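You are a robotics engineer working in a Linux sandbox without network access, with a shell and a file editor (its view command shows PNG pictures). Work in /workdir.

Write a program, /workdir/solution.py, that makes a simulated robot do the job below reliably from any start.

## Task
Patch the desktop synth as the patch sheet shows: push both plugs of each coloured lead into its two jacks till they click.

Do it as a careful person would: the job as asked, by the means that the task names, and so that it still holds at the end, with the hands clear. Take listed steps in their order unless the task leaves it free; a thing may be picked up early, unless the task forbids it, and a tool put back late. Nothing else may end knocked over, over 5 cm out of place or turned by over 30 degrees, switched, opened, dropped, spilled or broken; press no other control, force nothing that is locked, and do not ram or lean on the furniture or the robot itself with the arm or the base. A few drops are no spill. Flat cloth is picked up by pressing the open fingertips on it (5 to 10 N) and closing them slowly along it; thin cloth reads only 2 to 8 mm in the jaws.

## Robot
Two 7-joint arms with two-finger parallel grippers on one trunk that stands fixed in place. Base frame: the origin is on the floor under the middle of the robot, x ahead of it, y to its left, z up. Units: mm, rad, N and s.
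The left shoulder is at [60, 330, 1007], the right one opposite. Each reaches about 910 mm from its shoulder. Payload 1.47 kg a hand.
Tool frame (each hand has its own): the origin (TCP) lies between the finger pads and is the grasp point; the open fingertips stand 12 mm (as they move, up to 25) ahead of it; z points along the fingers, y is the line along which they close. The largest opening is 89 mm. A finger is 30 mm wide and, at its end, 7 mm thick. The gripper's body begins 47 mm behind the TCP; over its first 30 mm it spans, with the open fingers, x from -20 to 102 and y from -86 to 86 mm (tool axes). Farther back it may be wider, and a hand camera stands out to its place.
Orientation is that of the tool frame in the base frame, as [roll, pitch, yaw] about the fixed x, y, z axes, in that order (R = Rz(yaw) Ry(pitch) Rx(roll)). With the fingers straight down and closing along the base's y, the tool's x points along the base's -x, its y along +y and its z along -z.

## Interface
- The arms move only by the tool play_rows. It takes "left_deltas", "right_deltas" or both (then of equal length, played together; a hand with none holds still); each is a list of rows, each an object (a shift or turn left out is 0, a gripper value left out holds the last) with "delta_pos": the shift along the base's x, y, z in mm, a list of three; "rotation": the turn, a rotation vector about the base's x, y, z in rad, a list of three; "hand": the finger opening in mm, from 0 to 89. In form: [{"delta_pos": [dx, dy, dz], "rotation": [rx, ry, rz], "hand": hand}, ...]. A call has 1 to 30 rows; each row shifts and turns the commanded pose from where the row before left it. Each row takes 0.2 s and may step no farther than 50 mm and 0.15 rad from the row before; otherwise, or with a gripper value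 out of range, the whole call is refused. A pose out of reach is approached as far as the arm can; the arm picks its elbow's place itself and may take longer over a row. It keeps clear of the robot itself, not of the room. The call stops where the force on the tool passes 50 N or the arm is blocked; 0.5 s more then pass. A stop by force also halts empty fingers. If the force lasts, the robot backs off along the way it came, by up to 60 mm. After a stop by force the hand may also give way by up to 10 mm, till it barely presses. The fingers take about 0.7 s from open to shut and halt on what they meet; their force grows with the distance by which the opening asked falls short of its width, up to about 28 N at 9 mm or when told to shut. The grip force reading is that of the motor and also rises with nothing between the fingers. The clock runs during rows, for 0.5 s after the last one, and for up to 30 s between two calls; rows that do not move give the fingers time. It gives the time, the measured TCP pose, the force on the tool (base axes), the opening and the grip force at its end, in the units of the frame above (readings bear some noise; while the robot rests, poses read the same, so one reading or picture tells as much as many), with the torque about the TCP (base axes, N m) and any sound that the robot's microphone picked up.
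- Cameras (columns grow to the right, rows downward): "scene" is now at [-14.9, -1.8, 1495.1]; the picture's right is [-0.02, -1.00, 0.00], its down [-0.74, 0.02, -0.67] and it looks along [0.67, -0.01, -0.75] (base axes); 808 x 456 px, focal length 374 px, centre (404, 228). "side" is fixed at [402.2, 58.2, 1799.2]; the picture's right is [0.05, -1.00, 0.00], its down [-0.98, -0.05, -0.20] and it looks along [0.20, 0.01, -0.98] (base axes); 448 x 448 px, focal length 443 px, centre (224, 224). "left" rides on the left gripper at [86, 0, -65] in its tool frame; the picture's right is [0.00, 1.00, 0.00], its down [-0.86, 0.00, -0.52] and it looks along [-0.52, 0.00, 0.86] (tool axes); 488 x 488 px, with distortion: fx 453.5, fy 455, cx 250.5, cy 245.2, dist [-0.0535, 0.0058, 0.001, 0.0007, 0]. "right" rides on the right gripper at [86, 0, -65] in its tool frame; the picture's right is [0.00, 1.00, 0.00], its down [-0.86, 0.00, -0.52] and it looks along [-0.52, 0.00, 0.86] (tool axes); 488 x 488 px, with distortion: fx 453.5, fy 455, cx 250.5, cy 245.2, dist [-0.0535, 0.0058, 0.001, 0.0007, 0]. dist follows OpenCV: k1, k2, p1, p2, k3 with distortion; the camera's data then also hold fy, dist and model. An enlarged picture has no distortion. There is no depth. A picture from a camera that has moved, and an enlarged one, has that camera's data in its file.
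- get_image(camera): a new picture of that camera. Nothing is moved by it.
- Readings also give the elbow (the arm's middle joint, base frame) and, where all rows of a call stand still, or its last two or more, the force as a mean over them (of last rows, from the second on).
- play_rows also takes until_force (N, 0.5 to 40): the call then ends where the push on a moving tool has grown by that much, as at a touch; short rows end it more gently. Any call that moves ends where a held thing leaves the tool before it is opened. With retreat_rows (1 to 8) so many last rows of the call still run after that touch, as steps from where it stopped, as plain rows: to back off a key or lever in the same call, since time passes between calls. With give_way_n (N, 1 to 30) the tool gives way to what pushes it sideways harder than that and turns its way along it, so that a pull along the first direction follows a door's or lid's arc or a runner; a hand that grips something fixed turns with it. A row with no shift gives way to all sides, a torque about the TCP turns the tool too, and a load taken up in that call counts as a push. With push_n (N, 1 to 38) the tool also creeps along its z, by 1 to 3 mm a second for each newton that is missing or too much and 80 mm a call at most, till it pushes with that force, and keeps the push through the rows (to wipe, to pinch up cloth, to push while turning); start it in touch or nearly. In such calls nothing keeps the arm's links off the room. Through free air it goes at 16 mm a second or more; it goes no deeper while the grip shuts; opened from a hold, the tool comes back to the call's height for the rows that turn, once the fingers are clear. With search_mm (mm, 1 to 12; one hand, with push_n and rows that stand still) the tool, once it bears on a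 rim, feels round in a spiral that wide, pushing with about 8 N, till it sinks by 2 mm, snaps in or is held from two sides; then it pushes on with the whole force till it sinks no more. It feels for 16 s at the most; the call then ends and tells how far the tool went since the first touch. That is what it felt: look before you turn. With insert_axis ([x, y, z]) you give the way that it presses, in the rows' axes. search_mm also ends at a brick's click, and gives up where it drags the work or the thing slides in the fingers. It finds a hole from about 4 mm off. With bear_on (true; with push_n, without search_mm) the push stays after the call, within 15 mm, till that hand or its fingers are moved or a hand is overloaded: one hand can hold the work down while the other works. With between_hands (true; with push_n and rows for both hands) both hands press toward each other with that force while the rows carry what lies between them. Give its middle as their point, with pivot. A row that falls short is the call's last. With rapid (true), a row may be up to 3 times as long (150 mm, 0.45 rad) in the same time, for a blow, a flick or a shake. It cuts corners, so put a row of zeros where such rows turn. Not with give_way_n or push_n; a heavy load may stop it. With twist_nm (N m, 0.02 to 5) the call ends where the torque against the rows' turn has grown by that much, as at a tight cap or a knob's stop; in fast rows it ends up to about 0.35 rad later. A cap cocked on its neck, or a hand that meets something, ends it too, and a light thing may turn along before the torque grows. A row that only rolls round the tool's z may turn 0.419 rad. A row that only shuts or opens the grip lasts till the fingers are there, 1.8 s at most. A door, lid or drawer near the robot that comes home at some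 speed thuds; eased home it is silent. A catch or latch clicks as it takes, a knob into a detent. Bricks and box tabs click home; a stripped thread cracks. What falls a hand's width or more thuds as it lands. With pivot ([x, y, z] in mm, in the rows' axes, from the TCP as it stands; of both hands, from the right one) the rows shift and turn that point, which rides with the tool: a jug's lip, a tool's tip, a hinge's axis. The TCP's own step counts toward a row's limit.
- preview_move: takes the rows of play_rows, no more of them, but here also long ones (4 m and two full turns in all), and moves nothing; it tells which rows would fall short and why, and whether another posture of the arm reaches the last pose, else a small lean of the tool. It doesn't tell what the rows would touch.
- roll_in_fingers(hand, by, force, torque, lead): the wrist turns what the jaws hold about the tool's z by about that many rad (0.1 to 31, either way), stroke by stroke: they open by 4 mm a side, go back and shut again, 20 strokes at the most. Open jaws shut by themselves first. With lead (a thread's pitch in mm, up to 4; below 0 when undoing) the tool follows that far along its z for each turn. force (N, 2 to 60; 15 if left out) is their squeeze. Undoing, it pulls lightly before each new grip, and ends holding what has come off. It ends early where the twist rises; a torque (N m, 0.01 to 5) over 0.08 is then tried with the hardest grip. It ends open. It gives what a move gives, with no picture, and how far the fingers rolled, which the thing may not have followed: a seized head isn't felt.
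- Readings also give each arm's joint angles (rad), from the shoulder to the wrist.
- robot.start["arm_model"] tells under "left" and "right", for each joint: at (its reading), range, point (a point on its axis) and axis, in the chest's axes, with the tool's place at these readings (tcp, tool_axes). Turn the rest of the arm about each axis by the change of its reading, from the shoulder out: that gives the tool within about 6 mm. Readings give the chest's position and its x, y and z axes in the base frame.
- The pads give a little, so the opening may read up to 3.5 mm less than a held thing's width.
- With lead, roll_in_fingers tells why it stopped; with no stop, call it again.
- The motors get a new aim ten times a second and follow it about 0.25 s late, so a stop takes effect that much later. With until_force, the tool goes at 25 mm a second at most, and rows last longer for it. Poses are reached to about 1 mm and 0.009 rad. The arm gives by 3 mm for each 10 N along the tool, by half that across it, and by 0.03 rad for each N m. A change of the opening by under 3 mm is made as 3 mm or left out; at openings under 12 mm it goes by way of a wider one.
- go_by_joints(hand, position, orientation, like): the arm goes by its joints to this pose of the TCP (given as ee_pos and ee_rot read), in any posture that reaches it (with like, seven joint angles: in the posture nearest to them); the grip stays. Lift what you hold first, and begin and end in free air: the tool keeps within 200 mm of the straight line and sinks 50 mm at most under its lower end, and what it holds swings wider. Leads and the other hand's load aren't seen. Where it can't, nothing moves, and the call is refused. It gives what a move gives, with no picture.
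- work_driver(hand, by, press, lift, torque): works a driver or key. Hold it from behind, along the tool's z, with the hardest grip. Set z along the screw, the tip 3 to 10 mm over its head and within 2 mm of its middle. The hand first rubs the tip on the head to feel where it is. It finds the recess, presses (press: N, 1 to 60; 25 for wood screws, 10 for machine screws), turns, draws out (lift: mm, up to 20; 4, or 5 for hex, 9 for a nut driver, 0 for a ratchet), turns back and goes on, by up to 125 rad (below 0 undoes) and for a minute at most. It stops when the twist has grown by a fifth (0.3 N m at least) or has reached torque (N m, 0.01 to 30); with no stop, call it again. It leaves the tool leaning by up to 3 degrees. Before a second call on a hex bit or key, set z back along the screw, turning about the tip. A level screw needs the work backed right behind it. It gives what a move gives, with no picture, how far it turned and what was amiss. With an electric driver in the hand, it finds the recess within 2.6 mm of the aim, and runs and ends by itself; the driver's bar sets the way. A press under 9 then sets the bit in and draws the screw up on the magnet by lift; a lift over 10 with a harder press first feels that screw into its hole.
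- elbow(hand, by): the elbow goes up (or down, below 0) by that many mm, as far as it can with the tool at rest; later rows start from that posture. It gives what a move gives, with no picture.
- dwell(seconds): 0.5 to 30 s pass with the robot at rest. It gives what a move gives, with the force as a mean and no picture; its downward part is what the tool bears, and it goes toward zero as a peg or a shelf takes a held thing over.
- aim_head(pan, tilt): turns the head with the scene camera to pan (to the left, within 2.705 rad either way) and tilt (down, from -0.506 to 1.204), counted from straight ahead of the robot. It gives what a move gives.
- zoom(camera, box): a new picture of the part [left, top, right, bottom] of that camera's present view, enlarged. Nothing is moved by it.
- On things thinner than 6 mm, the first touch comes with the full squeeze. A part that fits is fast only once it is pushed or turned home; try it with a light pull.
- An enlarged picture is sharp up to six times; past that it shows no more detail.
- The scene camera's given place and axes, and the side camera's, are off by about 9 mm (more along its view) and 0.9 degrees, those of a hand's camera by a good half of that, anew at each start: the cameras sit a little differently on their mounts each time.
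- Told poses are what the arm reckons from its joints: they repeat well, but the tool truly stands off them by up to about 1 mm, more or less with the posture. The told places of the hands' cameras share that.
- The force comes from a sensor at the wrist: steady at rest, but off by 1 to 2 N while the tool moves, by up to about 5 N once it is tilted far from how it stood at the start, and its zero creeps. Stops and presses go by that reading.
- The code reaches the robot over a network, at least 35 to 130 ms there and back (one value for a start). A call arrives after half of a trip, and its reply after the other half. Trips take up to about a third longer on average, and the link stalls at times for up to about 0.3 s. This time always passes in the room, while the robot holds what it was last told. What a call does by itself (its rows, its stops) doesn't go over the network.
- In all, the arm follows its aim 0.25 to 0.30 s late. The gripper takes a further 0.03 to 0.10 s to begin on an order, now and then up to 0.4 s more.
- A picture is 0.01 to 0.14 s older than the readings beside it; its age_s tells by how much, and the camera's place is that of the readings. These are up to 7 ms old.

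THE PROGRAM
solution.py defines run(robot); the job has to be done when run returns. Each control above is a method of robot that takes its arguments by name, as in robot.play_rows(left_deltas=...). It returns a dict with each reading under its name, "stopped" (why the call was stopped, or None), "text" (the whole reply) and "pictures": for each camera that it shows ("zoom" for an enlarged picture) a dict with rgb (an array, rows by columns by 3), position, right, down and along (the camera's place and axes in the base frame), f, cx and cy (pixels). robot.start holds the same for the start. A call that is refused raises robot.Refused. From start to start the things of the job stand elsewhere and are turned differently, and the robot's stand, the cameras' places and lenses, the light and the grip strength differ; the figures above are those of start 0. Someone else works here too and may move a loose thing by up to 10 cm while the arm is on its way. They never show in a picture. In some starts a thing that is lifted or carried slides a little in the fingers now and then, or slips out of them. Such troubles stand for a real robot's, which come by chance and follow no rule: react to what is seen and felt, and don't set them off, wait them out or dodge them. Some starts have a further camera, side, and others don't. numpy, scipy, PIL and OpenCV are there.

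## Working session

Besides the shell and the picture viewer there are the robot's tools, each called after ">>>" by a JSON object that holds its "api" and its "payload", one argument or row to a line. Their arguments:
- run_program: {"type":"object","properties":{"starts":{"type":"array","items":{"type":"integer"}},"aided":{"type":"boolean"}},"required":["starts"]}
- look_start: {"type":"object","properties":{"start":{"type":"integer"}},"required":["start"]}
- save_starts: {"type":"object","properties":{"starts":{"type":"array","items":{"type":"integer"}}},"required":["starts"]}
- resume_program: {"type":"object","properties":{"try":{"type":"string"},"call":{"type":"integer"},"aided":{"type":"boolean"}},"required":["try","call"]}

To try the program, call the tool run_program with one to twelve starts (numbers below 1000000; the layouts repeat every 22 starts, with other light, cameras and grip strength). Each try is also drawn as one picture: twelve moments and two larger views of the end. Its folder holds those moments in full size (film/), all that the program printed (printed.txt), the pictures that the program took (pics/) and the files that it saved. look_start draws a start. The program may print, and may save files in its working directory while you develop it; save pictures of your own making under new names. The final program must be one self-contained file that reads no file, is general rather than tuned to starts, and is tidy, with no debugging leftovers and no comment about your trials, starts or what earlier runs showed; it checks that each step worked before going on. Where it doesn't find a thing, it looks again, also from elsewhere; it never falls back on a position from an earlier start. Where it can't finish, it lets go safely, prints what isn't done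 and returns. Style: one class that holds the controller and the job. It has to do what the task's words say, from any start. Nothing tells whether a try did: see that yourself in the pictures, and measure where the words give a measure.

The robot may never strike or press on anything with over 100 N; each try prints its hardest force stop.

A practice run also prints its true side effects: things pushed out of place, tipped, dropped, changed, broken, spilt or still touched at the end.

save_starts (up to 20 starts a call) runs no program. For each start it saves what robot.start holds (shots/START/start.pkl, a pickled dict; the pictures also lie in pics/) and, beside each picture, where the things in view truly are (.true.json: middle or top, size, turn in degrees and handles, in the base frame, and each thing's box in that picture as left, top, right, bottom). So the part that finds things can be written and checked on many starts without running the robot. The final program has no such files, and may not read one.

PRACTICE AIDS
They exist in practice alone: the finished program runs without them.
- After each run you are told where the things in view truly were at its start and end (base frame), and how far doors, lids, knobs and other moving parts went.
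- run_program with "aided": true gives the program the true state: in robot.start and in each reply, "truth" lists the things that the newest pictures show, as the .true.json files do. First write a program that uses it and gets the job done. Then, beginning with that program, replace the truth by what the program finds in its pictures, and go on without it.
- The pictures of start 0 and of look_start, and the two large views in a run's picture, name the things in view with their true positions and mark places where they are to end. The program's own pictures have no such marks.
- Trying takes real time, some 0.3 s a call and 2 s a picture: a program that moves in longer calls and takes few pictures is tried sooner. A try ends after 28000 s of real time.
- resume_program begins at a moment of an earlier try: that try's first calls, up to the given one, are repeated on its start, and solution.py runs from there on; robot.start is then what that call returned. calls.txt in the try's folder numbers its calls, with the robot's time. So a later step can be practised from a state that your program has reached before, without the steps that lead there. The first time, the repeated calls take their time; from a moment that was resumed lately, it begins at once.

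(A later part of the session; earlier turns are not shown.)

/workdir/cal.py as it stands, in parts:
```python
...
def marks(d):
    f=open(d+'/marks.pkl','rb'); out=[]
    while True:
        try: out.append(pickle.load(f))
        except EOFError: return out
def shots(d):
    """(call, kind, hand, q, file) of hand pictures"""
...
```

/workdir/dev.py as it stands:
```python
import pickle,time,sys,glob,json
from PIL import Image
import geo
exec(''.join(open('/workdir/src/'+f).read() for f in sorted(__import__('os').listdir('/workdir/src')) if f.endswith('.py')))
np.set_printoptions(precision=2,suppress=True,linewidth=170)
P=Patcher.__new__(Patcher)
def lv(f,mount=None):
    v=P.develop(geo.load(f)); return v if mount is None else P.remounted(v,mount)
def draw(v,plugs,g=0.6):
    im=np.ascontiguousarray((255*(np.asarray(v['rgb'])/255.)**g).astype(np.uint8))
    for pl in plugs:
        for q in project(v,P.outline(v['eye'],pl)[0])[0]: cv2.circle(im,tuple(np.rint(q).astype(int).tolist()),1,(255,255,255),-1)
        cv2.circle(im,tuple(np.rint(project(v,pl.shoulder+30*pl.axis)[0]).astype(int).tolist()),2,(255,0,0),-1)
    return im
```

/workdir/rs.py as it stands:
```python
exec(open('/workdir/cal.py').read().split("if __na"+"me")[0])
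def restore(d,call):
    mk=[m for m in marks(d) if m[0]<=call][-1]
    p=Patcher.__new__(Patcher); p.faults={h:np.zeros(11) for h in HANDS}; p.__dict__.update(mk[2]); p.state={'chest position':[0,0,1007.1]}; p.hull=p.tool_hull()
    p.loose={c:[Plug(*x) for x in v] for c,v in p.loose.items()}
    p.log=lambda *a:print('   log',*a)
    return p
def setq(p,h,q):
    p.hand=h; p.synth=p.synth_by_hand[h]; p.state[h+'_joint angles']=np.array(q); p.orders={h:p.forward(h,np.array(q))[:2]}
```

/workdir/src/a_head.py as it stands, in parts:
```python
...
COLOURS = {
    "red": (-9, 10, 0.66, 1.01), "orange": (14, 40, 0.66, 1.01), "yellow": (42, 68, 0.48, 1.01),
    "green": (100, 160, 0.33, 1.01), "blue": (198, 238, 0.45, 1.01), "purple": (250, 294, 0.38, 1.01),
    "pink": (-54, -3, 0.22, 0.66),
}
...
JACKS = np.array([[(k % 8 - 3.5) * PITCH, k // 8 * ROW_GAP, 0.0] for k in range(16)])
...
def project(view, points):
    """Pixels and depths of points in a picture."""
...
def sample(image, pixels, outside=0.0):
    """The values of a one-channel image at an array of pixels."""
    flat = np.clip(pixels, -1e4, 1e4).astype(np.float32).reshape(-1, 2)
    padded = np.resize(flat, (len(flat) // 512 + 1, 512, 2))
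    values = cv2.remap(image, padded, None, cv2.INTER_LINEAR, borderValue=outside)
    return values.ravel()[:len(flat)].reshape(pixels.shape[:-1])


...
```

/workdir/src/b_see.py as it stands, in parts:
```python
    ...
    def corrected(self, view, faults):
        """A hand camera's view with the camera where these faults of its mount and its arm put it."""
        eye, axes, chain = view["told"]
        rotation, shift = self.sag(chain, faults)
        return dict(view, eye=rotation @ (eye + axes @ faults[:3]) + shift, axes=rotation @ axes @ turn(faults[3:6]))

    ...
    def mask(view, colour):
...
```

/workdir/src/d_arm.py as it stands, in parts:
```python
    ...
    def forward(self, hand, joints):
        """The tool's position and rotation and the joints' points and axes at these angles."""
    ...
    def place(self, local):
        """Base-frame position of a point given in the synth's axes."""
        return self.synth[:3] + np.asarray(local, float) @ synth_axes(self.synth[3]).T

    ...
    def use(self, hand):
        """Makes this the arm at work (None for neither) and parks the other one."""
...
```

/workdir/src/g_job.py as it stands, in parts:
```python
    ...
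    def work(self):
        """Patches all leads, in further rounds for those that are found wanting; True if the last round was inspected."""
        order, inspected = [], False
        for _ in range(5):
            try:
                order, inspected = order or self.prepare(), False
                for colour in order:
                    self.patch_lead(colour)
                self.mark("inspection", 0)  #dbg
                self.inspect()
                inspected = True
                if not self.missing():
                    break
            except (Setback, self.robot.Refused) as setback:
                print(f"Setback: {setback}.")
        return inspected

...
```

View /workdir/v/a.png

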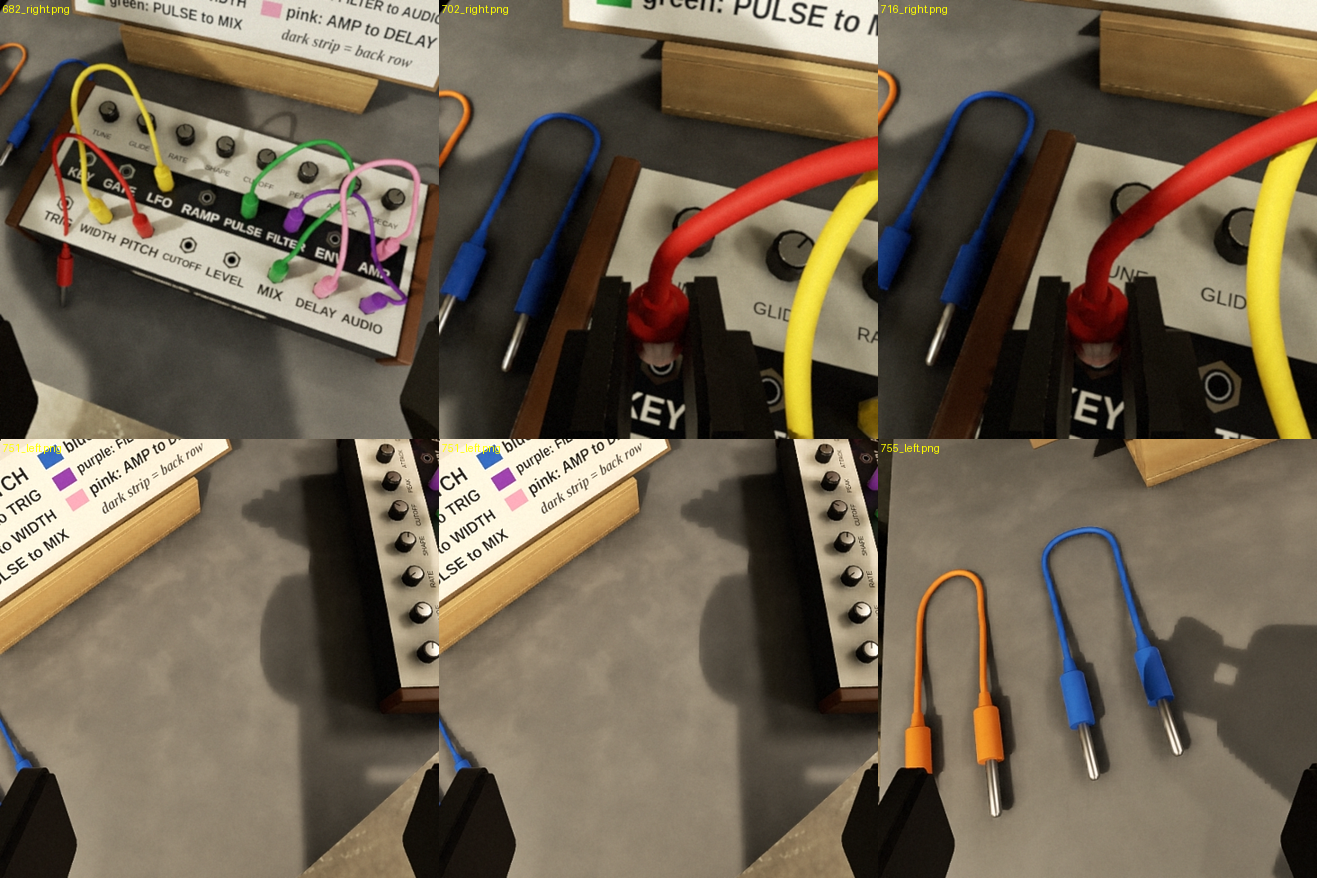

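```bash
cd /workdir; awk '{n=substr($2,2)+0} n>=858 && n<=967' runs/024_start17/log.txt | grep -v " press \| r 1 {}\| l 1 {}" | sed 's/array//g; s/  */ /g' | cut -c1-190; echo; awk '{n=substr($2,2)+0} n>=700 && n<=738' runs/024_start12/log.txt | grep -v " press " | sed 's/array//g; s/  */ /g' | cut -c1-190
```

```text
 1347.5 #860 . r 7 {} off [-0.4 -0.3 1.5] F [-1.3, 1.7, 4.9] q [ 0.56 0.57 -0.64 1.98 -1.28 -0.31 1.44] []
 1352.5 #862 . r 17 {'until_force': 4} off [-0.17 0.81 -0.16] F [-0.2, 1.5, 1.2] q [ 0.07 0.2 -0.05 2.23 -1.13 -0.06 1.09] []
 1352.5 #862 SETBACK pink 15 the plug did not click
 1352.5 #864 ==== pink 15
 1354.6 #865 . r 2 {} off [0.53 1.42 0.54] F [-0.3, 1.3, 1.1] q [-0.18 0.09 0.27 2.29 -0.62 0.04 0.61] []
 1356.0 #866 . r 0 joints off [0.38 0.25 0.52] F [0.4, 1.3, 1.2] q [ 0.39 -0.29 -0.02 2.52 -0.06 0.02 0.05] []
 1357.8 #867 . r 3 {} off [0.48 0.35 0.02] F [0.2, 1.4, 1.0] q [ 0.4 -0.29 -0.04 2.52 -0.05 0.02 0.04] []
 1358.9 #869 follow 0.82 0.82 [3, 4] [0.06 0.22 0. 0.11]
 1360.8 #870 . r 0 joints off [-0.29 0.06 0.33] F [0.5, 1.9, 1.4] q [ 0.12 0.23 0.03 2.66 0.01 -0.81 -0.01] []
 1361.9 #872 detour 34.35 2
 1363.5 #873 . r 0 joints off [0.21 1.12 0.26] F [0.7, 2.0, 1.6] q [-0.4 0.07 0.34 2.59 -0.38 -0.83 0.05] []
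 1365.0 #874 . r 0 joints off [0.21 0.47 0.61] F [0.9, 1.6, 0.8] q [-0.98 0.62 0.69 2.52 -0.79 -0.85 0.13] []
 1366.0 #876 detour 29.22 2
 1368.3 #877 . r 0 joints off [-0.04 0.67 0.34] F [0.1, 2.1, 1.2] q [ 0.14 0.27 0.01 2.87 0. -0.85 -0. ] []
 1371.1 #878 . r 0 joints off [-0.39 -0.07 -0.7 ] F [0.3, 2.2, 1.5] q [ 1.26 0.61 -0.67 2.52 0.8 -0.85 -0.13] []
 1372.2 #880 mend 0.87 [-0.6 -0.34 2.43] True
 1372.2 #880 standing grasp 50 9
 1372.2 #880 detour 34.74 2
 1373.9 #881 . r 0 joints off [-0.42 -0.53 0.03] F [0.5, 2.0, 1.3] q [ 1. 0.03 -0.6 2.47 0.47 -0.57 -0.06] []
 1375.8 #882 . r 0 joints off [-0.57 0.77 0.6 ] F [0.1, 1.5, 1.1] q [ 0.79 0.16 -0.6 2.43 0.12 -0.28 0.03] []
 1377.4 #883 . r 5 {} off [-0.36 0.44 0. ] F [-0.3, 1.4, 1.5] q [ 0.57 0.39 -0.41 2.43 -0.03 -0.52 0.21] []
 1380.4 #884 . r 12 {'until_force': 5} off [-0.6 0.46 0.84] F [-0.4, 1.7, 1.9] q [ 0.47 0.59 -0.34 2.23 -0.07 -0.53 0.28] []
 1391.6 #897 . r 2 {} off [-0.75 0.34 0.07] F [-0.1, 1.6, 0.9] q [ 0.49 0.46 -0.36 2.25 -0.07 -0.41 0.24] []
 1392.7 #899 hover [14] [ 0.1 -0.07 0. ]
 1394.0 #900 . r 2 {} off [-0.55 0.37 0.46] F [0.1, 1.8, 1.1] q [ 0.42 0.48 -0.32 2.26 -0.12 -0.45 0.26] []
 1396.1 #901 . r 8 {'until_force': 3.5} off [-0.76 0.66 7.15] F [-0.2, 2.0, 1.8] q [ 0.42 0.51 -0.32 2.25 -0.12 -0.47 0.27] stopped in row 8 (right hand): the force on the tool changed by as
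 1396.1 #901 gauge -0.84
 1398.0 #903 . r 2 {} off [ 0.41 -0.43 0.29] F [-0.3, 1.5, 0.8] q [ 0.48 0.49 -0.35 2.25 -0.07 -0.44 0.24] []
 1399.4 #904 . r 4 {'until_force': 3.5} off [ 0.31 -0.93 -0.3 ] F [0.1, 1.6, 1.2] q [ 0.47 0.51 -0.34 2.25 -0.07 -0.46 0.25] []
 1402.4 #905 . r 12 {'until_force': 4} off [ 0.41 -1.33 -0.2 ] F [0.2, 1.7, 0.9] q [ 0.47 0.51 -0.34 2.25 -0.07 -0.46 0.24] []
 1405.6 #906 . r 13 {'until_force': 4} off [ 0.21 -0.63 -0.8 ] F [-0.1, 2.0, 1.0] q [ 0.46 0.51 -0.33 2.25 -0.07 -0.46 0.24] []
 1408.6 #907 . r 12 {'until_force': 4} off [ 0.81 -0.43 -0.1 ] F [0.0, 1.8, 1.2] q [ 0.46 0.51 -0.33 2.24 -0.06 -0.46 0.24] []
 1411.8 #908 . r 13 {'until_force': 4} off [ 0.71 -0.73 -0.3 ] F [-0.1, 1.7, 1.1] q [ 0.46 0.51 -0.33 2.24 -0.06 -0.46 0.23] []
 1414.6 #909 . r 11 {'until_force': 4} off [ 1.11 -1.13 0.3 ] F [-0.1, 1.7, 1.1] q [ 0.46 0.51 -0.32 2.24 -0.06 -0.46 0.23] []
 1417.4 #910 . r 11 {'until_force': 4} off [ 0.71 -0.63 0.1 ] F [-0.1, 1.7, 0.9] q [ 0.46 0.51 -0.32 2.25 -0.05 -0.46 0.22] []
 1421.0 #914 . r 8 {'until_force': 3.5} off [ 0.51 -0.53 9.1 ] F [-0.1, 1.8, 1.3] q [ 0.45 0.52 -0.32 2.24 -0.05 -0.46 0.22] stopped in row 5 (right hand): the force on the tool changed by a
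 1421.0 #914 peck 0.0 0.0 28.08 [0.2 0.2 0.5] 0.0
 1425.0 #917 . r 8 {'until_force': 3.5} off [ 0.31 -0.02 0.8 ] F [-0.3, 1.5, 3.1] q [ 0.43 0.54 -0.3 2.25 -0.07 -0.49 0.23] []
 1425.0 #917 peck -1.5 0.0 19.8 [ 0. -0.1 2.3] 0.0
 1434.0 #928 . r 2 {} off [0.1 0.1 0. ] F [0.2, 1.4, 2.2] q [ 0.42 0.6 -0.29 2.23 -0.05 -0.54 0.23] []
 1441.4 #930 . r 29 {'until_force': 4} off [ 0.89 -0.4 0.37] F [0.2, 1.2, 1.2] q [ 0.71 0.07 -0.45 2.62 0.28 -0.42 -0.11] []
 1441.4 #930 ==== blue 3
 1445.3 #931 . r 0 joints off [ 0.17 0.04 -0.43] F [-0.8, 1.0, 0.7] q [-0.62 -0.36 -0.01 2.03 0. 1.47 0. ] []
 1447.7 #932 . l 0 joints off [ 0.21 -0.11 -0.29] F [-1.0, 1.2, 0.2] q [ 0.53 -0.02 0.07 2.25 0.01 0.02 -0. ] []
 1449.3 #933 . l 3 {} off [ 0.11 -0.41 0.21] F [-1.0, 1.3, 0.2] q [ 0.53 -0.02 0.07 2.25 0.01 0.02 -0.01] []
 1450.4 #935 follow 0.79 0.79 [3, 4, 11] [0.14 0.14 0. 0.08]
 1452.5 #936 . l 0 joints off [-0.5 -0.33 0.03] F [-1.1, 1.9, 0.3] q [ 0.82 0.45 -0.3 2.57 0.44 -1. -0.11] []
 1454.1 #937 . l 5 {} off [-0.63 -0.49 -0.37] F [-1.2, 1.9, 0.2] q [ 0.76 0.75 -0.26 2.47 0.41 -1.17 0.03] []
 1457.7 #940 . l 0 joints off [-0.11 -0.48 0.03] F [-1.1, 0.9, 0.3] q [-0.18 0.36 0.46 2.13 1.13 0.09 -1.11] []
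 1458.8 #942 found blue [(0.99, ([-233.2, 22. , -52.1]), ([-0.92, 0.39, 0. ])), (0.99, ([-273.5, 39.3, -51.7]), ([-0.92, 0.39, -0. ]))]
 1461.1 #943 . l 0 joints off [-0.19 0.2 -0.36] F [-1.2, 1.7, 0.5] q [-0.95 -0.69 0.81 2.42 1.69 0.87 -1.33] []
 1463.1 #944 . l 7 {} off [-0.64 -0.22 0.35] F [-1.1, 1.7, 0.3] q [-1.29 -0.3 1.34 2.55 2.26 0.73 -2.1 ] []
 1464.1 #946 found blue [(0.96, ([-273.4, 39. , -51.5]), ([-0.92, 0.39, 0. ])), (0.96, ([-233.3, 22. , -52.2]), ([-0.92, 0.4 , 0. ]))]
 1464.1 #946 found blue [(0.97, ([-273.4, 39.3, -52.4]), ([-0.92, 0.39, 0. ])), (0.97, ([-232.7, 21.8, -54. ]), ([-0.92, 0.39, 0. ]))]
 1464.1 #946 confirmed blue 0.97 [-273.48 39.23 -51.7 ] [-0.92 0.39 -0. ] 1
 1464.1 #946 confirmed blue 0.97 [-233.28 21.9 -52.25] [-0.92 0.4 -0. ] 2
 1464.1 #946 plan left shift 0.0 [-273.48 39.23 -51.7 ] [-0. 0. 1.] [-15.79 -0. 17.24] 115.0 24.0 False
 1469.4 #947 . l 0 joints off [ 0.13 -0.37 -0.29] F [-0.8, 0.4, 0.7] q [ 0.15 0.58 0.08 1.91 0.17 0.23 -0.34] []
 1471.2 #948 . l 3 {} off [ 0.03 -0.07 -0.29] F [-1.1, 0.9, 0.4] q [ 0.15 0.58 0.08 1.91 0.17 0.23 -0.34] []
 1472.2 #950 close 0.98 1.0 [-0.13 0.13 0.09] [0. 0. 0.]
 1473.6 #951 . l 3 {} off [-0.15 -0.46 0.33] F [-0.5, 0.7, 0.6] q [ 0.14 0.65 0.09 1.9 0.17 0.16 -0.35] []
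 1476.0 #952 . l 7 {'until_force': 3} off [ 0.34 -0.39 2.64] F [-0.9, 0.8, 1.0] q [ 0.14 0.69 0.09 1.89 0.17 0.14 -0.36] stopped in row 7 (left hand): the force on the tool changed by as muc
 1476.8 #953 touch 0.44 [-0.9 1. 0.5]
 1477.8 #954 grip 13.9 [-16.37 -0. 17.46] -114.94 16.5
 1477.8 #954 lay at [ -34.59 -111.34 -51. ] [-0.43 0.9 0. ]
 1477.8 #954 carry room 13.0 37
 1484.7 #955 . l 37 {} off [ 0.72 -107.52 120.02] F [-0.2, 0.9, 0.3] q [ 0.49 0.58 0.34 1.66 -0.04 0.52 -0.37] []
 1486.7 #956 . l 37 {} off [ 0.02 -0.02 1.22] F [-1.2, 2.8, 4.1] q [ 0.26 0.63 0.41 2.01 0.02 0.17 -0.6 ] []
 1488.4 #957 . l 6 {'until_force': 3} off [-0.28 -0.31 8.72] F [-0.6, 1.0, 1.6] q [ 0.26 0.65 0.4 2. 0.01 0.15 -0.6 ] stopped in row 5 (left hand): the force on the tool changed by as much a
 1491.6 #960 . l 4 {} off [-0.61 -0.44 0.1 ] F [-0.5, 0.9, 0.3] q [ 0.23 0.53 0.44 2.01 0.04 0.27 -0.59] []
 1491.6 #960 ==== blue 3
 1491.6 #960 detour 27.27 2
 1493.8 #961 . l 0 joints off [-0.14 0.94 0.81] F [-0.4, 0.7, 0.2] q [-0.15 -0.27 0.2 2.02 0.01 0.88 -0.3 ] []
 1496.0 #962 . l 0 joints off [ 0.77 -0.97 0.29] F [-0.6, 0.5, 0.0] q [-0.55 -0.36 -0.02 2.03 -0. 1.47 0.01] []
 1499.2 #963 . r 0 joints off [0.18 0.15 0.12] F [0.3, 1.0, 0.9] q [ 0.36 -0.29 0.02 2.52 0.01 0.02 0. ] []
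 1501.0 #964 . r 3 {} off [0.18 0.15 0.12] F [0.2, 1.4, 1.0] q [ 0.36 -0.29 0.02 2.52 0.01 0.02 0. ] []
 1502.1 #966 follow 0.33 0.8 [3, 4, 11] [-16.45 0.83 0. 15.56]
 1505.6 #967 . r 0 joints off [0.01 0.13 0.45] F [0.2, 0.7, 0.8] q [ 0.12 0.05 0.34 2.46 2.04 0.26 -1.97] []

 1095.5 #700 . l 1 {} off [1.07 0.28 6.5 ] F [-2.5, 0.2, 9.0] q [ 0.74 0.67 -0.38 1.68 -2.12 0.06 2.47] []
 1096.3 #701 . l 1 {} off [1.75 0.57 5.3 ] F [0.2, -0.4, 6.2] q [ 0.74 0.68 -0.38 1.68 -2.12 0.06 2.47] []
 1097.2 #702 . l 1 {} off [1.72 0.74 6.22] F [0.1, -0.5, 7.2] q [ 0.73 0.68 -0.38 1.67 -2.13 0.06 2.47] []
 1098.0 #703 . l 1 {} off [1.62 0.94 7.52] F [-3.3, 2.2, 10.1] q [ 0.73 0.68 -0.38 1.68 -2.13 0.06 2.46] []
 1098.8 #704 . l 1 {} off [2.74 0.83 9.02] F [-2.1, 0.3, 10.7] q [ 0.72 0.68 -0.36 1.67 -2.13 0.06 2.48] []
 1099.7 #705 . l 1 {} off [ 3. 0.89 10.02] F [-2.0, 1.0, 13.0] q [ 0.72 0.68 -0.36 1.68 -2.14 0.07 2.48] []
 1100.5 #706 . l 1 {} off [ 3.33 0.44 10.82] F [-0.3, 0.7, 12.7] q [ 0.73 0.68 -0.37 1.68 -2.12 0.07 2.47] []
 1101.8 #707 . l 2 {} off [0. 0.1 0.1] F [0.8, -1.1, 0.7] q [ 0.73 0.68 -0.37 1.68 -2.11 0.07 2.46] []
 1101.8 #707 standing grasp 50.93 29.5
 1104.3 #709 . l 4 {} off [-0.02 0.37 -0.26] F [-0.1, 0.0, -0.3] q [ 0.82 0.69 -0.54 1.66 -1.91 -0.05 2.29] []
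 1105.5 #710 top grip 7.7
 1106.4 #711 . l 1 {} off [0.32 0.51 2.84] F [-1.2, 0.4, 3.9] q [ 0.81 0.68 -0.51 1.65 -1.94 -0.04 2.32] []
 1107.2 #712 . l 1 {} off [0.55 0.29 5.84] F [-1.2, 0.7, 6.6] q [ 0.8 0.68 -0.49 1.65 -1.96 -0.02 2.33] []
 1108.0 #713 . l 1 {} off [ 0.88 -0.12 8.74] F [-2.7, 1.2, 10.4] q [ 0.79 0.67 -0.48 1.65 -1.98 -0.01 2.35] []
 1108.8 #714 . l 1 {} off [ 1.76 -0.68 11.04] F [-2.1, 0.9, 13.1] q [ 0.79 0.68 -0.48 1.66 -1.97 -0.01 2.34] []
 1109.6 #715 . l 1 {} off [ 2.35 -0.95 13.74] F [-3.4, 1.5, 16.0] q [ 0.79 0.68 -0.48 1.66 -1.97 -0.01 2.35] []
 1110.5 #716 . l 1 {} off [ 3.14 -1.5 16.24] F [-3.0, 0.5, 18.0] q [ 0.79 0.68 -0.48 1.66 -1.96 -0.01 2.33] []
 1111.2 #717 . l 1 {} off [ 3.21 -1.25 10.44] F [0.0, -0.7, 11.1] q [ 0.77 0.69 -0.46 1.65 -1.99 0. 2.36] []
 1112.0 #718 NOTE l 1 {} off [ 3.08 -1.14 11.94] F [-0.7, -0.2, 13.2] q [ 0.76 0.69 -0.44 1.65 -2.02 0.01 2.37] ['heard: snap']
 1112.9 #719 . l 1 {} off [ 3.16 -1.08 14.44] F [-0.8, 0.2, 15.8] q [ 0.75 0.68 -0.43 1.65 -2.03 0.01 2.38] []
 1114.1 #720 . l 3 {} off [ 0.1 -0. 0. ] F [-0.1, -0.1, -0.2] q [ 0.75 0.68 -0.43 1.65 -2.01 0.01 2.37] []
 1119.1 #722 . l 17 {'until_force': 4} off [ 1.6 2.58 -11.17] F [0.3, 0.6, -2.6] q [ 0.9 0.54 -0.57 1.82 -1.37 -0.01 1.72] stopped in row 17 (left hand): the force on the tool changed by as 
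 1119.1 #722 leave stopped [-13.08 -16.11 66.5 ] [ 0.3 0.6 -2.6]
 1120.1 #723 . l 2 {} off [0.24 0.52 1.15] F [-0.1, 0.3, 0.0] q [ 0.93 0.58 -0.63 1.79 -1.45 -0.05 1.83] []
 1120.9 #724 . l 1 {'until_force': 4} off [0.05 0.73 0.65] F [0.3, 0.4, -0.1] q [ 0.93 0.58 -0.62 1.79 -1.45 -0.05 1.83] []
 1122.5 #725 . l 5 {'until_force': 4} off [ 1.09 2.17 -9.68] F [0.1, 0.4, -2.5] q [ 0.89 0.53 -0.55 1.82 -1.34 0. 1.69] stopped in row 5 (left hand): the force on the tool changed by as much
 1122.5 #725 leave stopped [-13.58 -16.51 68.01] [ 0.1 0.4 -2.5]
 1123.7 #726 . l 2 {} off [0.01 0.22 0.85] F [-0.3, 0.2, -0.2] q [ 0.94 0.58 -0.63 1.79 -1.46 -0.05 1.84] []
 1124.7 #727 . l 2 {'until_force': 4} off [0.28 0.22 1.03] F [0.6, 0.3, -0.1] q [ 0.98 0.6 -0.69 1.78 -1.58 -0.07 2. ] []
 1126.6 #728 . l 6 {'until_force': 4} off [-0.31 2.37 -7.88] F [0.2, 0.8, -2.3] q [ 0.94 0.54 -0.62 1.82 -1.41 -0.02 1.78] stopped in row 6 (left hand): the force on the tool changed by as m
 1126.6 #728 leave stopped [-14.97 -16.31 69.8 ] [ 0.2 0.8 -2.3]
 1127.8 #729 . l 3 {} off [ 0.44 0.23 -0.26] F [0.2, 0.2, -0.4] q [ 0.97 0.59 -0.67 1.79 -1.5 -0.06 1.9 ] []
 1129.0 #730 . l 3 {'until_force': 4} off [-0.08 0.52 0.24] F [0.4, 0.4, -0.6] q [ 0.96 0.58 -0.62 1.79 -1.42 -0.02 1.83] []
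 1130.7 #731 . l 5 {'until_force': 4} off [ 0.19 -2.73 -8.98] F [-0.2, 0.5, -2.6] q [ 0.92 0.54 -0.58 1.81 -1.35 0. 1.72] stopped in row 5 (left hand): the force on the tool changed by as mu
 1130.7 #731 leave stopped [-14.48 -21.41 68.7 ] [-0.2 0.5 -2.6]
 1131.8 #732 . l 2 {} off [-0.27 -1.6 0.93] F [-0.3, 0.4, -0.5] q [ 0.95 0.58 -0.63 1.79 -1.42 -0.03 1.81] []
 1133.0 #733 . l 3 {'until_force': 4} off [-0.24 -1.77 1.01] F [0.2, 0.0, -0.6] q [ 0.95 0.58 -0.67 1.79 -1.48 -0.07 1.87] []
 1134.8 #734 . l 6 {'until_force': 4} off [ 0.99 3.27 -7.58] F [-0.1, 0.4, -2.7] q [ 0.92 0.54 -0.59 1.82 -1.37 -0.02 1.72] stopped in row 6 (left hand): the force on the tool changed by as 
 1134.8 #734 leave stopped [-13.67 -15.41 70.1 ] [-0.1 0.4 -2.7]
 1135.8 #735 . l 2 {} off [0.85 0.77 0.91] F [0.1, 0.4, -0.5] q [ 0.95 0.58 -0.65 1.79 -1.45 -0.07 1.84] []
 1137.4 #736 . l 7 {'until_force': 4} off [ 0.57 1.48 -18.3 ] F [0.2, 0.6, -2.3] q [ 0.91 0.54 -0.6 1.82 -1.37 -0.03 1.72] stopped in row 5 (left hand): the force on the tool changed by as m
 1137.4 #736 ==== red 2
 1142.0 #737 NOTE l 0 joints off [-0.33 0.3 0.03] F [0.3, 0.1, -1.0] q [-0.48 -0.36 -0.01 2.03 -0.01 1.47 0.01] ['heard: thud, thud, thud, thud']
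 1144.5 #738 . r 0 joints off [0.37 0.07 0.19] F [0.2, -0.7, -1.6] q [ 0.38 -0.24 0.01 2.48 0.02 0.02 -0.02] []
```

```bash
cd /workdir; cat cal.py | head -60; cat src/b_see.py | sed -n 1,70p
```

```text
exec(open('/workdir/dev.py').read())
import re,os
np.set_printoptions(precision=2,suppress=True,linewidth=190)
def marks(d):
    f=open(d+'/marks.pkl','rb'); out=[]
    while True:
        try: out.append(pickle.load(f))
        except EOFError: return out
def shots(d):
    """(call, kind, hand, q, file) of hand pictures"""
    calls=[l.split() for l in open(d+'/calls.txt') if l[0].isdigit()]
    pics=sorted(glob.glob(d+'/pics/*.png'),key=lambda f:int(os.path.basename(f).split('_')[0]))
    pics=[f for f in pics if not os.path.basename(f).startswith('000')]
    nums=[int(c[0]) for c in calls if c[3] in('get_image','zoom')]
    assert len(nums)==len(pics),(len(nums),len(pics))
    q={}; qs={}; kinds={}
    for l in open(d+'/log.txt'):
        m=re.search(r'#(\d+) +(?:\.|NOTE) ([lr]) .* q \[(.*?)\]',l)
        if m: qs[int(m[1])]=(m[2],np.array([float(x) for x in m[3].split()])); continue
        m=re.search(r'#(\d+) (\w+)',l)
        if m: kinds.setdefault(int(m[1]),m[2])
    out=[]
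    for n,f in zip(nums,pics):
        h=f.split('_')[-1][:-4]
        if h in HANDS:
            k=max(k for k in qs if k<n and qs[k][0]==h[0])
            out.append((n,kinds.get(n),h,qs[k][1],f))
    return out
if __name__=='__main__':
  data={}
  for s in (2,3,4,5,7,8,9,14):
    d=f'runs/021_start{s}'; mk=marks(d); m=mk[-1][2]
    p=Patcher.__new__(Patcher); p.__dict__.update(m); p.state={'chest position':[0,0,1007.1]}
    sh=shots(d)
    for h in HANDS:
        first=next(x[2] for x in mk if h in x[2]['synth_by_hand'])
        pose=first['synth_by_hand'][h]; mount=m['mounts'][h]
        ss=[]
        for n,kind,hh,q,f in sh:
            if hh==h and kind=='jacks':
                v=lv(f); vm=P.remounted(v,mount); nums,places=p.find_jacks(vm,pose)
                _,_,pts,ax=p.forward(h,q)
                ss.append(({k:v[k] for k in('eye','axes','f','fy','cx','cy','dist')},nums,project(vm,places)[0],pts,ax,q))
        data[s,h]=(ss,pose,mount)
  pickle.dump(data,open('cal.pkl','wb'))
    # ---- pictures ----

    @staticmethod
    def develop(picture):
        """A picture's camera data with its grey, hue, saturation and value, free of colour cast."""
        rgb = cv2.GaussianBlur(np.asarray(picture["rgb"], np.float32), (0, 0), 0.7) + 1
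        top = rgb.max(2)
        neutral = rgb[(rgb.min(2) > 0.72 * top) & (top > 30) & (top < 235)]
        if len(neutral) > 500:
            rgb /= np.median(neutral / neutral.mean(1, keepdims=True), 0)
        hue, saturation, value = cv2.split(cv2.cvtColor(rgb, cv2.COLOR_RGB2HSV))
        axes = np.column_stack([picture["right"], picture["down"], picture["along"]])
        return {"grey": rgb.mean(2), "hue": (hue + 60) % 360 - 60, "saturation": saturation, "value": value,
                "rgb": picture["rgb"],  #dbg
                "eye": np.array(picture["position"], float), "axes": axes, "f": picture["f"],
                "fy": picture.get("fy", picture["f"]), "cx": picture["cx"], "cy": picture["cy"],
                "dist": picture.get("dist", np.zeros(5))}

    @staticmethod
    def sag(chain, faults):
        """The turn and shift from where an arm reckons its hand to where it is; chain is the joints' points and axes."""
        points, axes = chain
        spins = faults[6:, None] * axes[1:6]
        return turn(spins.sum(0)), np.cross(points[1:6], spins).sum(0)

    def corrected(self, view, faults):
        """A hand camera's view with the camera where these faults of its mount and its arm put it."""
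        eye, axes, chain = view["told"]
        rotation, shift = self.sag(chain, faults)
        return dict(view, eye=rotation @ (eye + axes @ faults[:3]) + shift, axes=rotation @ axes @ turn(faults[3:6]))

    @staticmethod
    def mask(view, colour):
        if colour not in view:
            low, high, least, most = COLOURS[colour]
            hue, saturation = view["hue"], view["saturation"]
            chroma = saturation * view["value"] * ((hue > low) & (hue < high))
            core = chroma * ((saturation > least) & (saturation < most) & (chroma > 7))
            peak = cv2.dilate(cv2.morphologyEx(core, cv2.MORPH_OPEN, np.ones((2, 2))), np.ones((5, 5)))
            found = (peak > 0) & (chroma > 0.45 * peak)
            view[colour] = cv2.morphologyEx(found.astype(np.float32), cv2.MORPH_CLOSE, np.ones((3, 3)))
        return view[colour]

    # ---- finding the synth ----

    @staticmethod
    def panel_pattern(step):
        """How the synth's top looks from above: light panel, dark strip, knobs, jacks and rim."""
        u, v, _ = np.moveaxis(plane_grid(np.zeros(3), np.eye(3), (-192, 192), (-48, 132), step), -1, 0)
        column = (u % PITCH) - PITCH / 2
        light = (abs(u) < 180) & (v > -35) & ~((abs(u) < 171) & (v > 23) & (v < 64.5))
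        light &= (abs(u) > 168) | ((np.hypot(column, v - 108) > 10) & (np.hypot(column, v) > 6))
        return cv2.GaussianBlur(light.astype(np.float32), (0, 0), 0.8)

    def match_panel(self, view, centre, span, heights, yaws, step):
        """The best fit (score, [x, y, z, yaw]) of the panel's pattern within span of centre."""
        pattern = self.panel_pattern(step)
        shade = cv2.GaussianBlur(np.sqrt(view["grey"]), (0, 0), 0.3 * step * view["f"] / project(view, centre)[1])
        best = (-1.0, None)
        for height in heights:
            sight = centre - view["eye"]
            middle = view["eye"] + sight * (height - view["eye"][2]) / sight[2]
            for yaw in yaws:
                grid = plane_grid(middle, synth_axes(yaw), (-192 - span, 192 + span), (-48 - span, 132 + span), step)
                flat = sample(shade, project(view, grid)[0], float(shade.mean()))
                _, score, _, (column, row) = cv2.minMaxLoc(cv2.matchTemplate(flat, pattern, cv2.TM_CCOEFF_NORMED))
                if score > best[0]:
                    best = (score, np.append(grid[row, column] + synth_axes(yaw) @ [192, 48, 0], yaw))
        return best
```

```bash
cd /workdir; cat src/c_plug.py; cat dev.py
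```

```text
    # ---- finding plugs ----

    def likeness(self, view, colour, centres, axes):
        """How well barrels with these middles and axes match the coloured shape in a view, up to 1."""
        pixel, depth = project(view, centres)
        sight = unit(centres - view["eye"])
        flat = project(view, centres + axes)[0] - pixel + 1e-6
        along = unit(flat)
        across = along[..., ::-1] * [1, -1]
        cosine = abs((sight * axes).sum(-1))[..., None]
        sine = np.sqrt(1 - np.minimum(cosine, 1) ** 2)
        # Probes: weight, length seen from the side, length seen end on, fixed length, sideways offset.
        probes = np.array([(1, 15 * t, 5 * t, -2 * t, w) for t in (-1, -0.5, 0, 0.5, 1) for w in (-5, 0, 5)]
                          + [(-1, 15 * t, 0, 0, w) for t in (-1, -0.5, 0, 0.5, 1) for w in (-9.5, 9.5)]
                          + [(-1, 15, 5, 2.5, w) for w in (-5, 5)] + [(-1, -15, -2.5, -3, w) for w in (-6.5, 6.5)]
                          + [(-2, 15, 7, gap, 0) for gap in (2.5, 7, 13)]
                          + [(2, -15, -7, -2.5, 0), (2, -24, -3, -2, 0), (1, -30, -3, -2, 0)])
        weight, side, end, fixed, offset = probes.T
        spots = (sine * side + cosine * end + fixed)[..., None] * along[..., None, :] + offset[:, None] * across[..., None, :]
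        scale = view["f"] / depth * np.sqrt(np.linalg.norm(centres - view["eye"], axis=-1) / depth)
        seen = sample(self.mask(view, colour), pixel[..., None, :] + spots * scale[..., None, None])
        return seen @ weight / weight[weight > 0].sum()

    def guess_plugs(self, views, colour, points, directions):
        """Rough (score, plug) pairs, best first, with barrels at some of the points."""
        thickness = np.full(len(points), RADIUS)
        for view in views:
            pixels, depth = project(view, points)
            inner = cv2.distanceTransform(self.mask(view, colour).astype(np.uint8), cv2.DIST_L2, 3)
            girth = sample(inner, pixels) * depth / view["f"]
            thickness = np.minimum(thickness, np.where(girth > 11, 0, girth))
        order = np.argsort(-thickness)[:np.count_nonzero(thickness > 3.2)]
        seeds = []
        while len(order) and len(seeds) < 60:
            seeds.append(points[order[0]])
            order = order[np.linalg.norm(points[order] - seeds[-1], axis=1) > 5.5]
        guesses = []
        for seed in seeds:
            centres = seed + np.array([-3.0, 0, 3])[:, None, None] * directions
            axes = np.broadcast_to(directions, centres.shape)
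            scores = np.mean([self.likeness(view, colour, centres, axes) for view in views], 0)
            best = np.unravel_index(scores.argmax(), scores.shape)
            guesses.append((scores[best], Plug(centres[best] + axes[best] * BARREL / 2, axes[best])))
        return self.distinct(guesses, 0.4)

    @staticmethod
    def spine(plug, start=-BARREL - CONE, end=PIN):
        """Points along a plug's axis."""
        return plug.shoulder + np.arange(start, end + 0.1, 2.5)[:, None] * plug.axis

    def distinct(self, guesses, least):
        """The guesses that score at least that and do not run through a better one."""
        kept = []
        for score, plug in sorted(guesses, key=lambda guess: -guess[0]):
            body = self.spine(plug, -BARREL, 0)
            if score > least and all(cdist(body, self.spine(other, end=0)).min() > 9 for _, other in kept):
                kept.append((score, plug))
        return kept

    @staticmethod
    def outline(eye, plug):
        """Points on the edge of a plug's coloured part as seen from eye, and the way outward at each."""
        shoulder, axis = plug
        height = (eye - shoulder) @ axis
        toward = eye - shoulder - axis * height
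        distance = np.linalg.norm(toward) + 1e-6
        toward = toward / distance
        side = np.cross(axis, toward)
        points, normals = [], []
        flanks = [(s, RADIUS) for s in np.linspace(2 - BARREL, -2, 7)] + [(-BARREL - 4.5, 3.7), (-BARREL - 7.5, 3.3)]
        for station, radius in flanks:
            lean = min(radius / distance, 1)
            for sign in (-1, 1):
                points.append((station, radius * lean, sign * radius * np.sqrt(1 - lean ** 2)))
                normals.append((0, 0, sign))
        for station, out, offsets in ((0, 1, (4.2, 5, 5.8)), (-BARREL, -1, (5.3, 6))):
            rim = -1 if (height - station) * out > 0 else 1
            for offset in offsets + tuple(-o for o in offsets):
                depth = np.sqrt(RADIUS ** 2 - offset ** 2)
                slant = abs(height - station) / distance * offset / depth
                points.append((station, rim * depth, offset))
                normals.append(unit([out * np.hypot(height - station, distance) / distance, 0, slant * 0.7]))
        basis = np.array([axis, toward, side])
        return shoulder + np.array(points) @ basis, np.array(normals) @ basis

    def edges(self, view, colour, plug, reach):
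        """Where the colour ends near each point of the outline: pixels, outward ways and weights."""
        points, normals = self.outline(view["eye"], plug)
        pixels, depth = project(view, points)
        scale = view["f"] / depth.mean()
        out = unit(project(view, points + normals)[0] - pixels + 1e-9)
        steps = np.linspace(-reach - 1, reach + 1, 33)
        widths = np.linspace(-0.4, 0.4, 3)
        spots = steps[:, None, None] * out[:, None, None] + widths[:, None] * (out[:, ::-1] * [1, -1])[:, None, None]
        spots = pixels[:, None, None] + spots * scale
        inside = sample(self.mask(view, colour), spots).mean(2)
        chroma = sample(view["saturation"] * view["value"], spots).mean(2)
        gain = np.cumsum(inside - 0.5, 1)
        rough = gain.argmax(1)
        weight = np.clip((gain.max(1) * 2 - gain[:, -1]) / 4 - 3, 0, 1) * (rough > 2) * (rough < 30)
        fall = np.maximum(-np.gradient(chroma, axis=1), 0) ** 2
        fall *= abs(steps - steps[rough, None]) < max(1.6 / scale, 0.5)
        found = (fall @ steps + 1e-3 * steps[rough]) / (fall.sum(1) + 1e-3)
        return pixels + out * found[:, None] * scale, out / scale, weight

    def fit_plug(self, views, colour, plug, prior=None):
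        """The plug moved until its outline lies on the colour's edges in all views."""
        for reach in (3.5, 2.5, 1.5, 1.0):
            marks = [self.edges(view, colour, plug, reach) for view in views]
            middle, start = middle_of(plug), plug.axis
            sideways = frame(start, np.array([0.31, 0.53, 0.79]))[:, :2]

            def moved(x):
                axis = unit(start + sideways @ x[3:] / BARREL)
                return Plug(middle + x[:3] + axis * BARREL / 2, axis)

            def misfit(x):
                errors = [x * 0.15] + ([prior(moved(x))] if prior else [])
                for view, (pixels, out, weight) in zip(views, marks):
                    off = project(view, self.outline(view["eye"], moved(x))[0])[0] - pixels
                    errors.append(weight * softened((off * out).sum(1) / (0.15 * reach)))
                return np.concatenate(errors)

            x = np.zeros(5)
            for _ in range(3):
                error = misfit(x)
                slopes = np.array([misfit(x + d) - error for d in np.eye(5) * 1e-3]).T / 1e-3
                x -= 0.8 * np.linalg.lstsq(slopes, error, rcond=None)[0]
            plug = moved(x)
        return np.mean([self.likeness(view, colour, middle_of(plug), plug.axis) for view in views]), plug

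    def find_plugs(self, views, colour, centre, span):
        """The (score, plug) pairs of one colour round centre that are not seated, in any attitude, best first."""
        across, heights = np.arange(-span, span + 1, 3.0), self.table + np.arange(7, 140, 3.0)
        points = np.stack(np.meshgrid(centre[0] + across, centre[1] + across, heights), -1).reshape(-1, 3)
        for view in views:
            points = points[sample(self.mask(view, colour), project(view, points)[0]) > 0.5]
        points = points[self.distances(points, self.solids()) > 2.5]
        rise = np.linspace(-1, 1, 260)
        angle = np.arange(len(rise)) * np.pi * (3 - np.sqrt(5))
        directions = np.column_stack([np.cos(angle) * np.sqrt(1 - rise ** 2), np.sin(angle) * np.sqrt(1 - rise ** 2), rise])
        guesses = self.guess_plugs(views, colour, points, directions)[:5]
        fits = [self.fit_resting(views, colour, plug) for _, plug in guesses]
        return self.distinct([(score, plug) for score, plug in fits if self.spine(plug)[:, 2].min() > self.table - 3
                              and self.distances(self.spine(plug, -BARREL, -8), self.solids()).min() > 2.5], 0.6)

    def fit_resting(self, views, colour, plug):
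        """As fit_plug, knowing that a barrel that touches the table all along lies level."""
        score, plug = self.fit_plug(views, colour, plug)
        if middle_of(plug)[2] < self.table + RADIUS + 5 and abs(plug.axis[2]) < 0.5:
            axis = unit(plug.axis * [1, 1, 0])
            flat = Plug(middle_of(plug) + axis * BARREL / 2, axis)
            flat_score, flat = self.fit_plug(views, colour, flat, lambda fit: fit.axis[2:] * 600)
            if flat.shoulder[2] < self.table + RADIUS + 2 and flat_score > score - 0.06:
                return flat_score, flat
        return score, plug

    def confirmed(self, views, colour, plugs):
        """These plugs fitted to all views, best first, without the phantoms that two real ones make between them."""
        def in_line(plug, other):
            eyes = np.array([view["eye"] for view in views])
            return np.linalg.norm(np.cross(middle_of(other) - eyes, unit(middle_of(plug) - eyes)), axis=1).min() < 9

        kept = []
        for score, plug in self.distinct([self.fit_resting(views, colour, plug) for plug in plugs], 0.45):
            if score > 0.85 or not any(in_line(plug, other) for other in kept):
                kept.append(plug)
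            self.log("confirmed", colour, score, self.local(plug.shoulder), plug.axis, len(kept))  #dbg
        return kept[:2 if self.anchor(colour) is None else 1]

    def fit_standing(self, views, colour, jack):
        """The (score, plug) that stands upright in a jack, at whatever height."""
        foot = self.place(JACKS[jack])
        middles = foot + np.arange(-2, 22, 2.0)[:, None] * UP + UP * BARREL / 2
        scores = np.mean([self.likeness(view, colour, middles, np.broadcast_to(-UP, middles.shape)) for view in views], 0)
        plug = Plug(middles[scores.argmax()] - UP * BARREL / 2, -UP)
        return self.fit_plug(views, colour, plug, lambda fit: np.append((fit.shoulder - foot)[:2] * 2, fit.axis[:2] * 150))

import pickle,time,sys,glob,json
from PIL import Image
import geo
exec(''.join(open('/workdir/src/'+f).read() for f in sorted(__import__('os').listdir('/workdir/src')) if f.endswith('.py')))
np.set_printoptions(precision=2,suppress=True,linewidth=170)
P=Patcher.__new__(Patcher)
def lv(f,mount=None):
    v=P.develop(geo.load(f)); return v if mount is None else P.remounted(v,mount)
def draw(v,plugs,g=0.6):
    im=np.ascontiguousarray((255*(np.asarray(v['rgb'])/255.)**g).astype(np.uint8))
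    for pl in plugs:
        for q in project(v,P.outline(v['eye'],pl)[0])[0]: cv2.circle(im,tuple(np.rint(q).astype(int).tolist()),1,(255,255,255),-1)
        cv2.circle(im,tuple(np.rint(project(v,pl.shoulder+30*pl.axis)[0]).astype(int).tolist()),2,(255,0,0),-1)
    return im
```

```bash
cd /workdir; cat > loops.py <<'E'
exec(open('/workdir/rs.py').read())
import matplotlib; matplotlib.use('Agg'); import matplotlib.pyplot as plt
fig,ax=plt.subplots(2,1,figsize=(13,10))
allp={}
for s in (11,13,15,16,18,19,26):
    d=f'runs/024_start{s}'
    mk=marks(d); n0=[m for m in mk if m[1][0]=='inspection'][-1][0]
    p=restore(d,n0); vs=[]
    for n,kind,h,q,f in shots(d):
        if n>n0:
            v=lv(f); v['told']=v['eye'],v['axes'],p.forward(h,q)[2:]; vs.append(p.corrected(v,p.faults[h]))
    g=np.stack(np.meshgrid(np.arange(-250,251,2.5),np.arange(-110,190,2.5),np.arange(0,170,2.5)),-1).reshape(-1,3)
    pts=p.place(g)
    for c in COLOURS:
        yes=np.zeros(len(g)); no=np.zeros(len(g))
        for v in vs:
            px,dep=project(v,pts); inn=(px.min(1)>2)&(px.max(1)<485)&(dep>20)
            m=sample(cv2.dilate(p.mask(v,c),np.ones((3,3))),px)>0.5
            yes+=inn&m; no+=inn&~m
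        k=(yes>=4)&(no<=0.3*yes)
        P_=g[k]; allp[s,c]=P_
        a,b=JACKS[list(p.patch[c])]+[0,0,40]
        hi=P_[P_[:,2]>45]
        if len(hi): print(s,c,len(vs),len(P_),'top',P_[:,2].max(),'u',hi[:,0].min()-min(a[0],b[0]),hi[:,0].max()-max(a[0],b[0]),'v',hi[:,1].min(),hi[:,1].max(),'ell',(np.linalg.norm(hi-a,axis=1)+np.linalg.norm(hi-b,axis=1)).max().round())
        ax[0].plot(P_[:,0],P_[:,1],'.',ms=1,color=c); ax[1].plot(P_[:,0],P_[:,2],'.',ms=1,color=c)
for a in ax: a.set_aspect('equal'); a.grid()
plt.tight_layout(); plt.savefig('v/a.png',dpi=90)
pickle.dump(allp,open('loops.pkl','wb'))
E
python3 loops.py
```

```text
Traceback (most recent call last):
  File "/workdir/loops.py", line 2, in <module>
    import matplotlib; matplotlib.use('Agg'); import matplotlib.pyplot as plt
    ^^^^^^^^^^^^^^^^^
ModuleNotFoundError: No module named 'matplotlib'
```

```bash
cd /workdir; python3 - <<'E'
s=open('loops.py').read()
s=s.replace("import matplotlib; matplotlib.use('Agg'); import matplotlib.pyplot as plt\nfig,ax=plt.subplots(2,1,figsize=(13,10))","im=np.full((1000,1100,3),255,np.uint8)\nCC=dict(red=(220,0,0),orange=(255,140,0),yellow=(200,190,0),green=(0,160,0),blue=(0,0,230),purple=(130,0,180),pink=(255,130,180))")
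s=s.replace("        ax[0].plot(P_[:,0],P_[:,1],'.',ms=1,color=c); ax[1].plot(P_[:,0],P_[:,2],'.',ms=1,color=c)","        for u,v,w in P_: cv2.circle(im,(int(550+2*u),int(390-2*v)),1,CC[c],-1); cv2.circle(im,(int(550+2*u),int(990-2*w)),1,CC[c],-1)")
s=s.replace("for a in ax: a.set_aspect('equal'); a.grid()\nplt.tight_layout(); plt.savefig('v/a.png',dpi=90)","for k in range(0,1100,100): cv2.line(im,(k+50,0),(k+50,1000),(200,200,200)); cv2.line(im,(0,k-10),(1100,k-10),(200,200,200))\nImage.fromarray(im).save('v/a.png')")
open('loops.py','w').write(s)
E
python3 loops.py
```

```text
11 red 8 1755 top 117.5 u -3.0 3.0 v -2.5 80.0 ell 205.0
11 orange 8 4089 top 135.0 u -23.0 2.5 v -27.5 67.5 ell 210.0
11 yellow 8 1424 top 67.5 u -17.5 0.5 v -5.0 92.5 ell 166.0
11 green 8 1455 top 77.5 u -1.0 29.5 v -2.5 77.5 ell 161.0
11 blue 8 1498 top 112.5 u -1.5 2.5 v -2.5 67.5 ell 207.0
11 purple 8 1503 top 60.0 u -0.5 5.5 v -2.5 85.0 ell 153.0
11 pink 8 2234 top 100.0 u -20.0 5.5 v -12.5 85.0 ell 162.0
13 red 8 1521 top 115.0 u 2.0 5.5 v -2.5 87.5 ell 207.0
13 orange 8 2869 top 140.0 u -13.0 10.0 v -17.5 87.5 ell 216.0
13 yellow 8 1429 top 85.0 u -72.5 3.0 v -5.0 187.5 ell 380.0
13 green 8 1539 top 100.0 u -1.0 14.5 v -2.5 97.5 ell 188.0
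13 blue 8 1519 top 117.5 u -1.5 2.5 v -2.5 60.0 ell 209.0
13 purple 8 1592 top 77.5 u 2.0 8.0 v -12.5 90.0 ell 172.0
13 pink 8 1978 top 100.0 u -20.0 3.0 v -2.5 102.5 ell 189.0
15 red 8 3875 top 140.0 u -10.5 8.0 v -17.5 100.0 ell 228.0
15 orange 8 10126 top 150.0 u -28.0 32.5 v -55.0 92.5 ell 238.0
15 yellow 8 3281 top 102.5 u -27.5 3.0 v -22.5 107.5 ell 188.0
15 green 8 2279 top 120.0 u -1.0 22.0 v -25.0 92.5 ell 196.0
15 blue 8 2291 top 142.5 u -1.5 -2.5 v -5.0 82.5 ell 264.0
15 purple 8 2929 top 130.0 u -3.0 8.0 v -25.0 90.0 ell 214.0
15 pink 8 3943 top 140.0 u -17.5 5.5 v -17.5 107.5 ell 211.0
16 red 8 1752 top 115.0 u -3.0 3.0 v 0.0 85.0 ell 205.0
16 orange 8 4811 top 137.5 u -25.5 2.5 v -25.0 77.5 ell 214.0
16 yellow 8 1290 top 65.0 u -7.5 -2.0 v -2.5 90.0 ell 147.0
16 green 8 1564 top 80.0 u -1.0 34.5 v -2.5 85.0 ell 171.0
16 blue 8 1533 top 127.5 u -4.0 2.5 v 0.0 50.0 ell 225.0
16 purple 8 1478 top 65.0 u -0.5 8.0 v -10.0 77.5 ell 137.0
16 pink 8 2085 top 82.5 u -25.0 3.0 v 0.0 75.0 ell 155.0
18 red 8 1375 top 135.0 u -3.0 3.0 v -2.5 60.0 ell 216.0
18 orange 8 3197 top 152.5 u -48.0 20.0 v -25.0 85.0 ell 257.0
18 yellow 8 1541 top 82.5 u -40.0 0.5 v -5.0 95.0 ell 188.0
18 green 8 1497 top 62.5 u -1.0 7.0 v -2.5 75.0 ell 122.0
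18 blue 8 1596 top 127.5 u -1.5 0.0 v -2.5 72.5 ell 226.0
18 purple 8 1729 top 87.5 u -3.0 23.0 v -5.0 80.0 ell 175.0
18 pink 8 2174 top 132.5 u -2.5 8.0 v -2.5 100.0 ell 201.0
19 red 8 1533 top 120.0 u -3.0 3.0 v -2.5 77.5 ell 207.0
19 orange 8 3865 top 150.0 u -23.0 7.5 v -27.5 77.5 ell 237.0
19 yellow 8 1554 top 105.0 u -42.5 0.5 v -15.0 95.0 ell 187.0
19 green 8 1393 top 80.0 u -1.0 27.0 v -2.5 102.5 ell 185.0
19 blue 8 1435 top 102.5 u -1.5 0.0 v -2.5 85.0 ell 207.0
19 purple 8 1388 top 77.5 u -3.0 5.5 v -10.0 85.0 ell 153.0
19 pink 8 1958 top 72.5 u -37.5 0.5 v -2.5 92.5 ell 166.0
26 red 8 1527 top 117.5 u -3.0 3.0 v 0.0 85.0 ell 206.0
26 orange 8 3467 top 105.0 u -53.0 2.5 v -27.5 97.5 ell 201.0
26 yellow 8 1602 top 67.5 u -20.0 0.5 v -2.5 90.0 ell 167.0
26 green 8 1748 top 95.0 u -1.0 27.0 v -2.5 100.0 ell 193.0
26 blue 8 1549 top 130.0 u -1.5 2.5 v 0.0 60.0 ell 230.0
26 purple 8 1560 top 62.5 u -0.5 10.5 v -2.5 90.0 ell 157.0
26 pink 8 2144 top 92.5 u 2.5 5.5 v 0.0 102.5 ell 163.0
```

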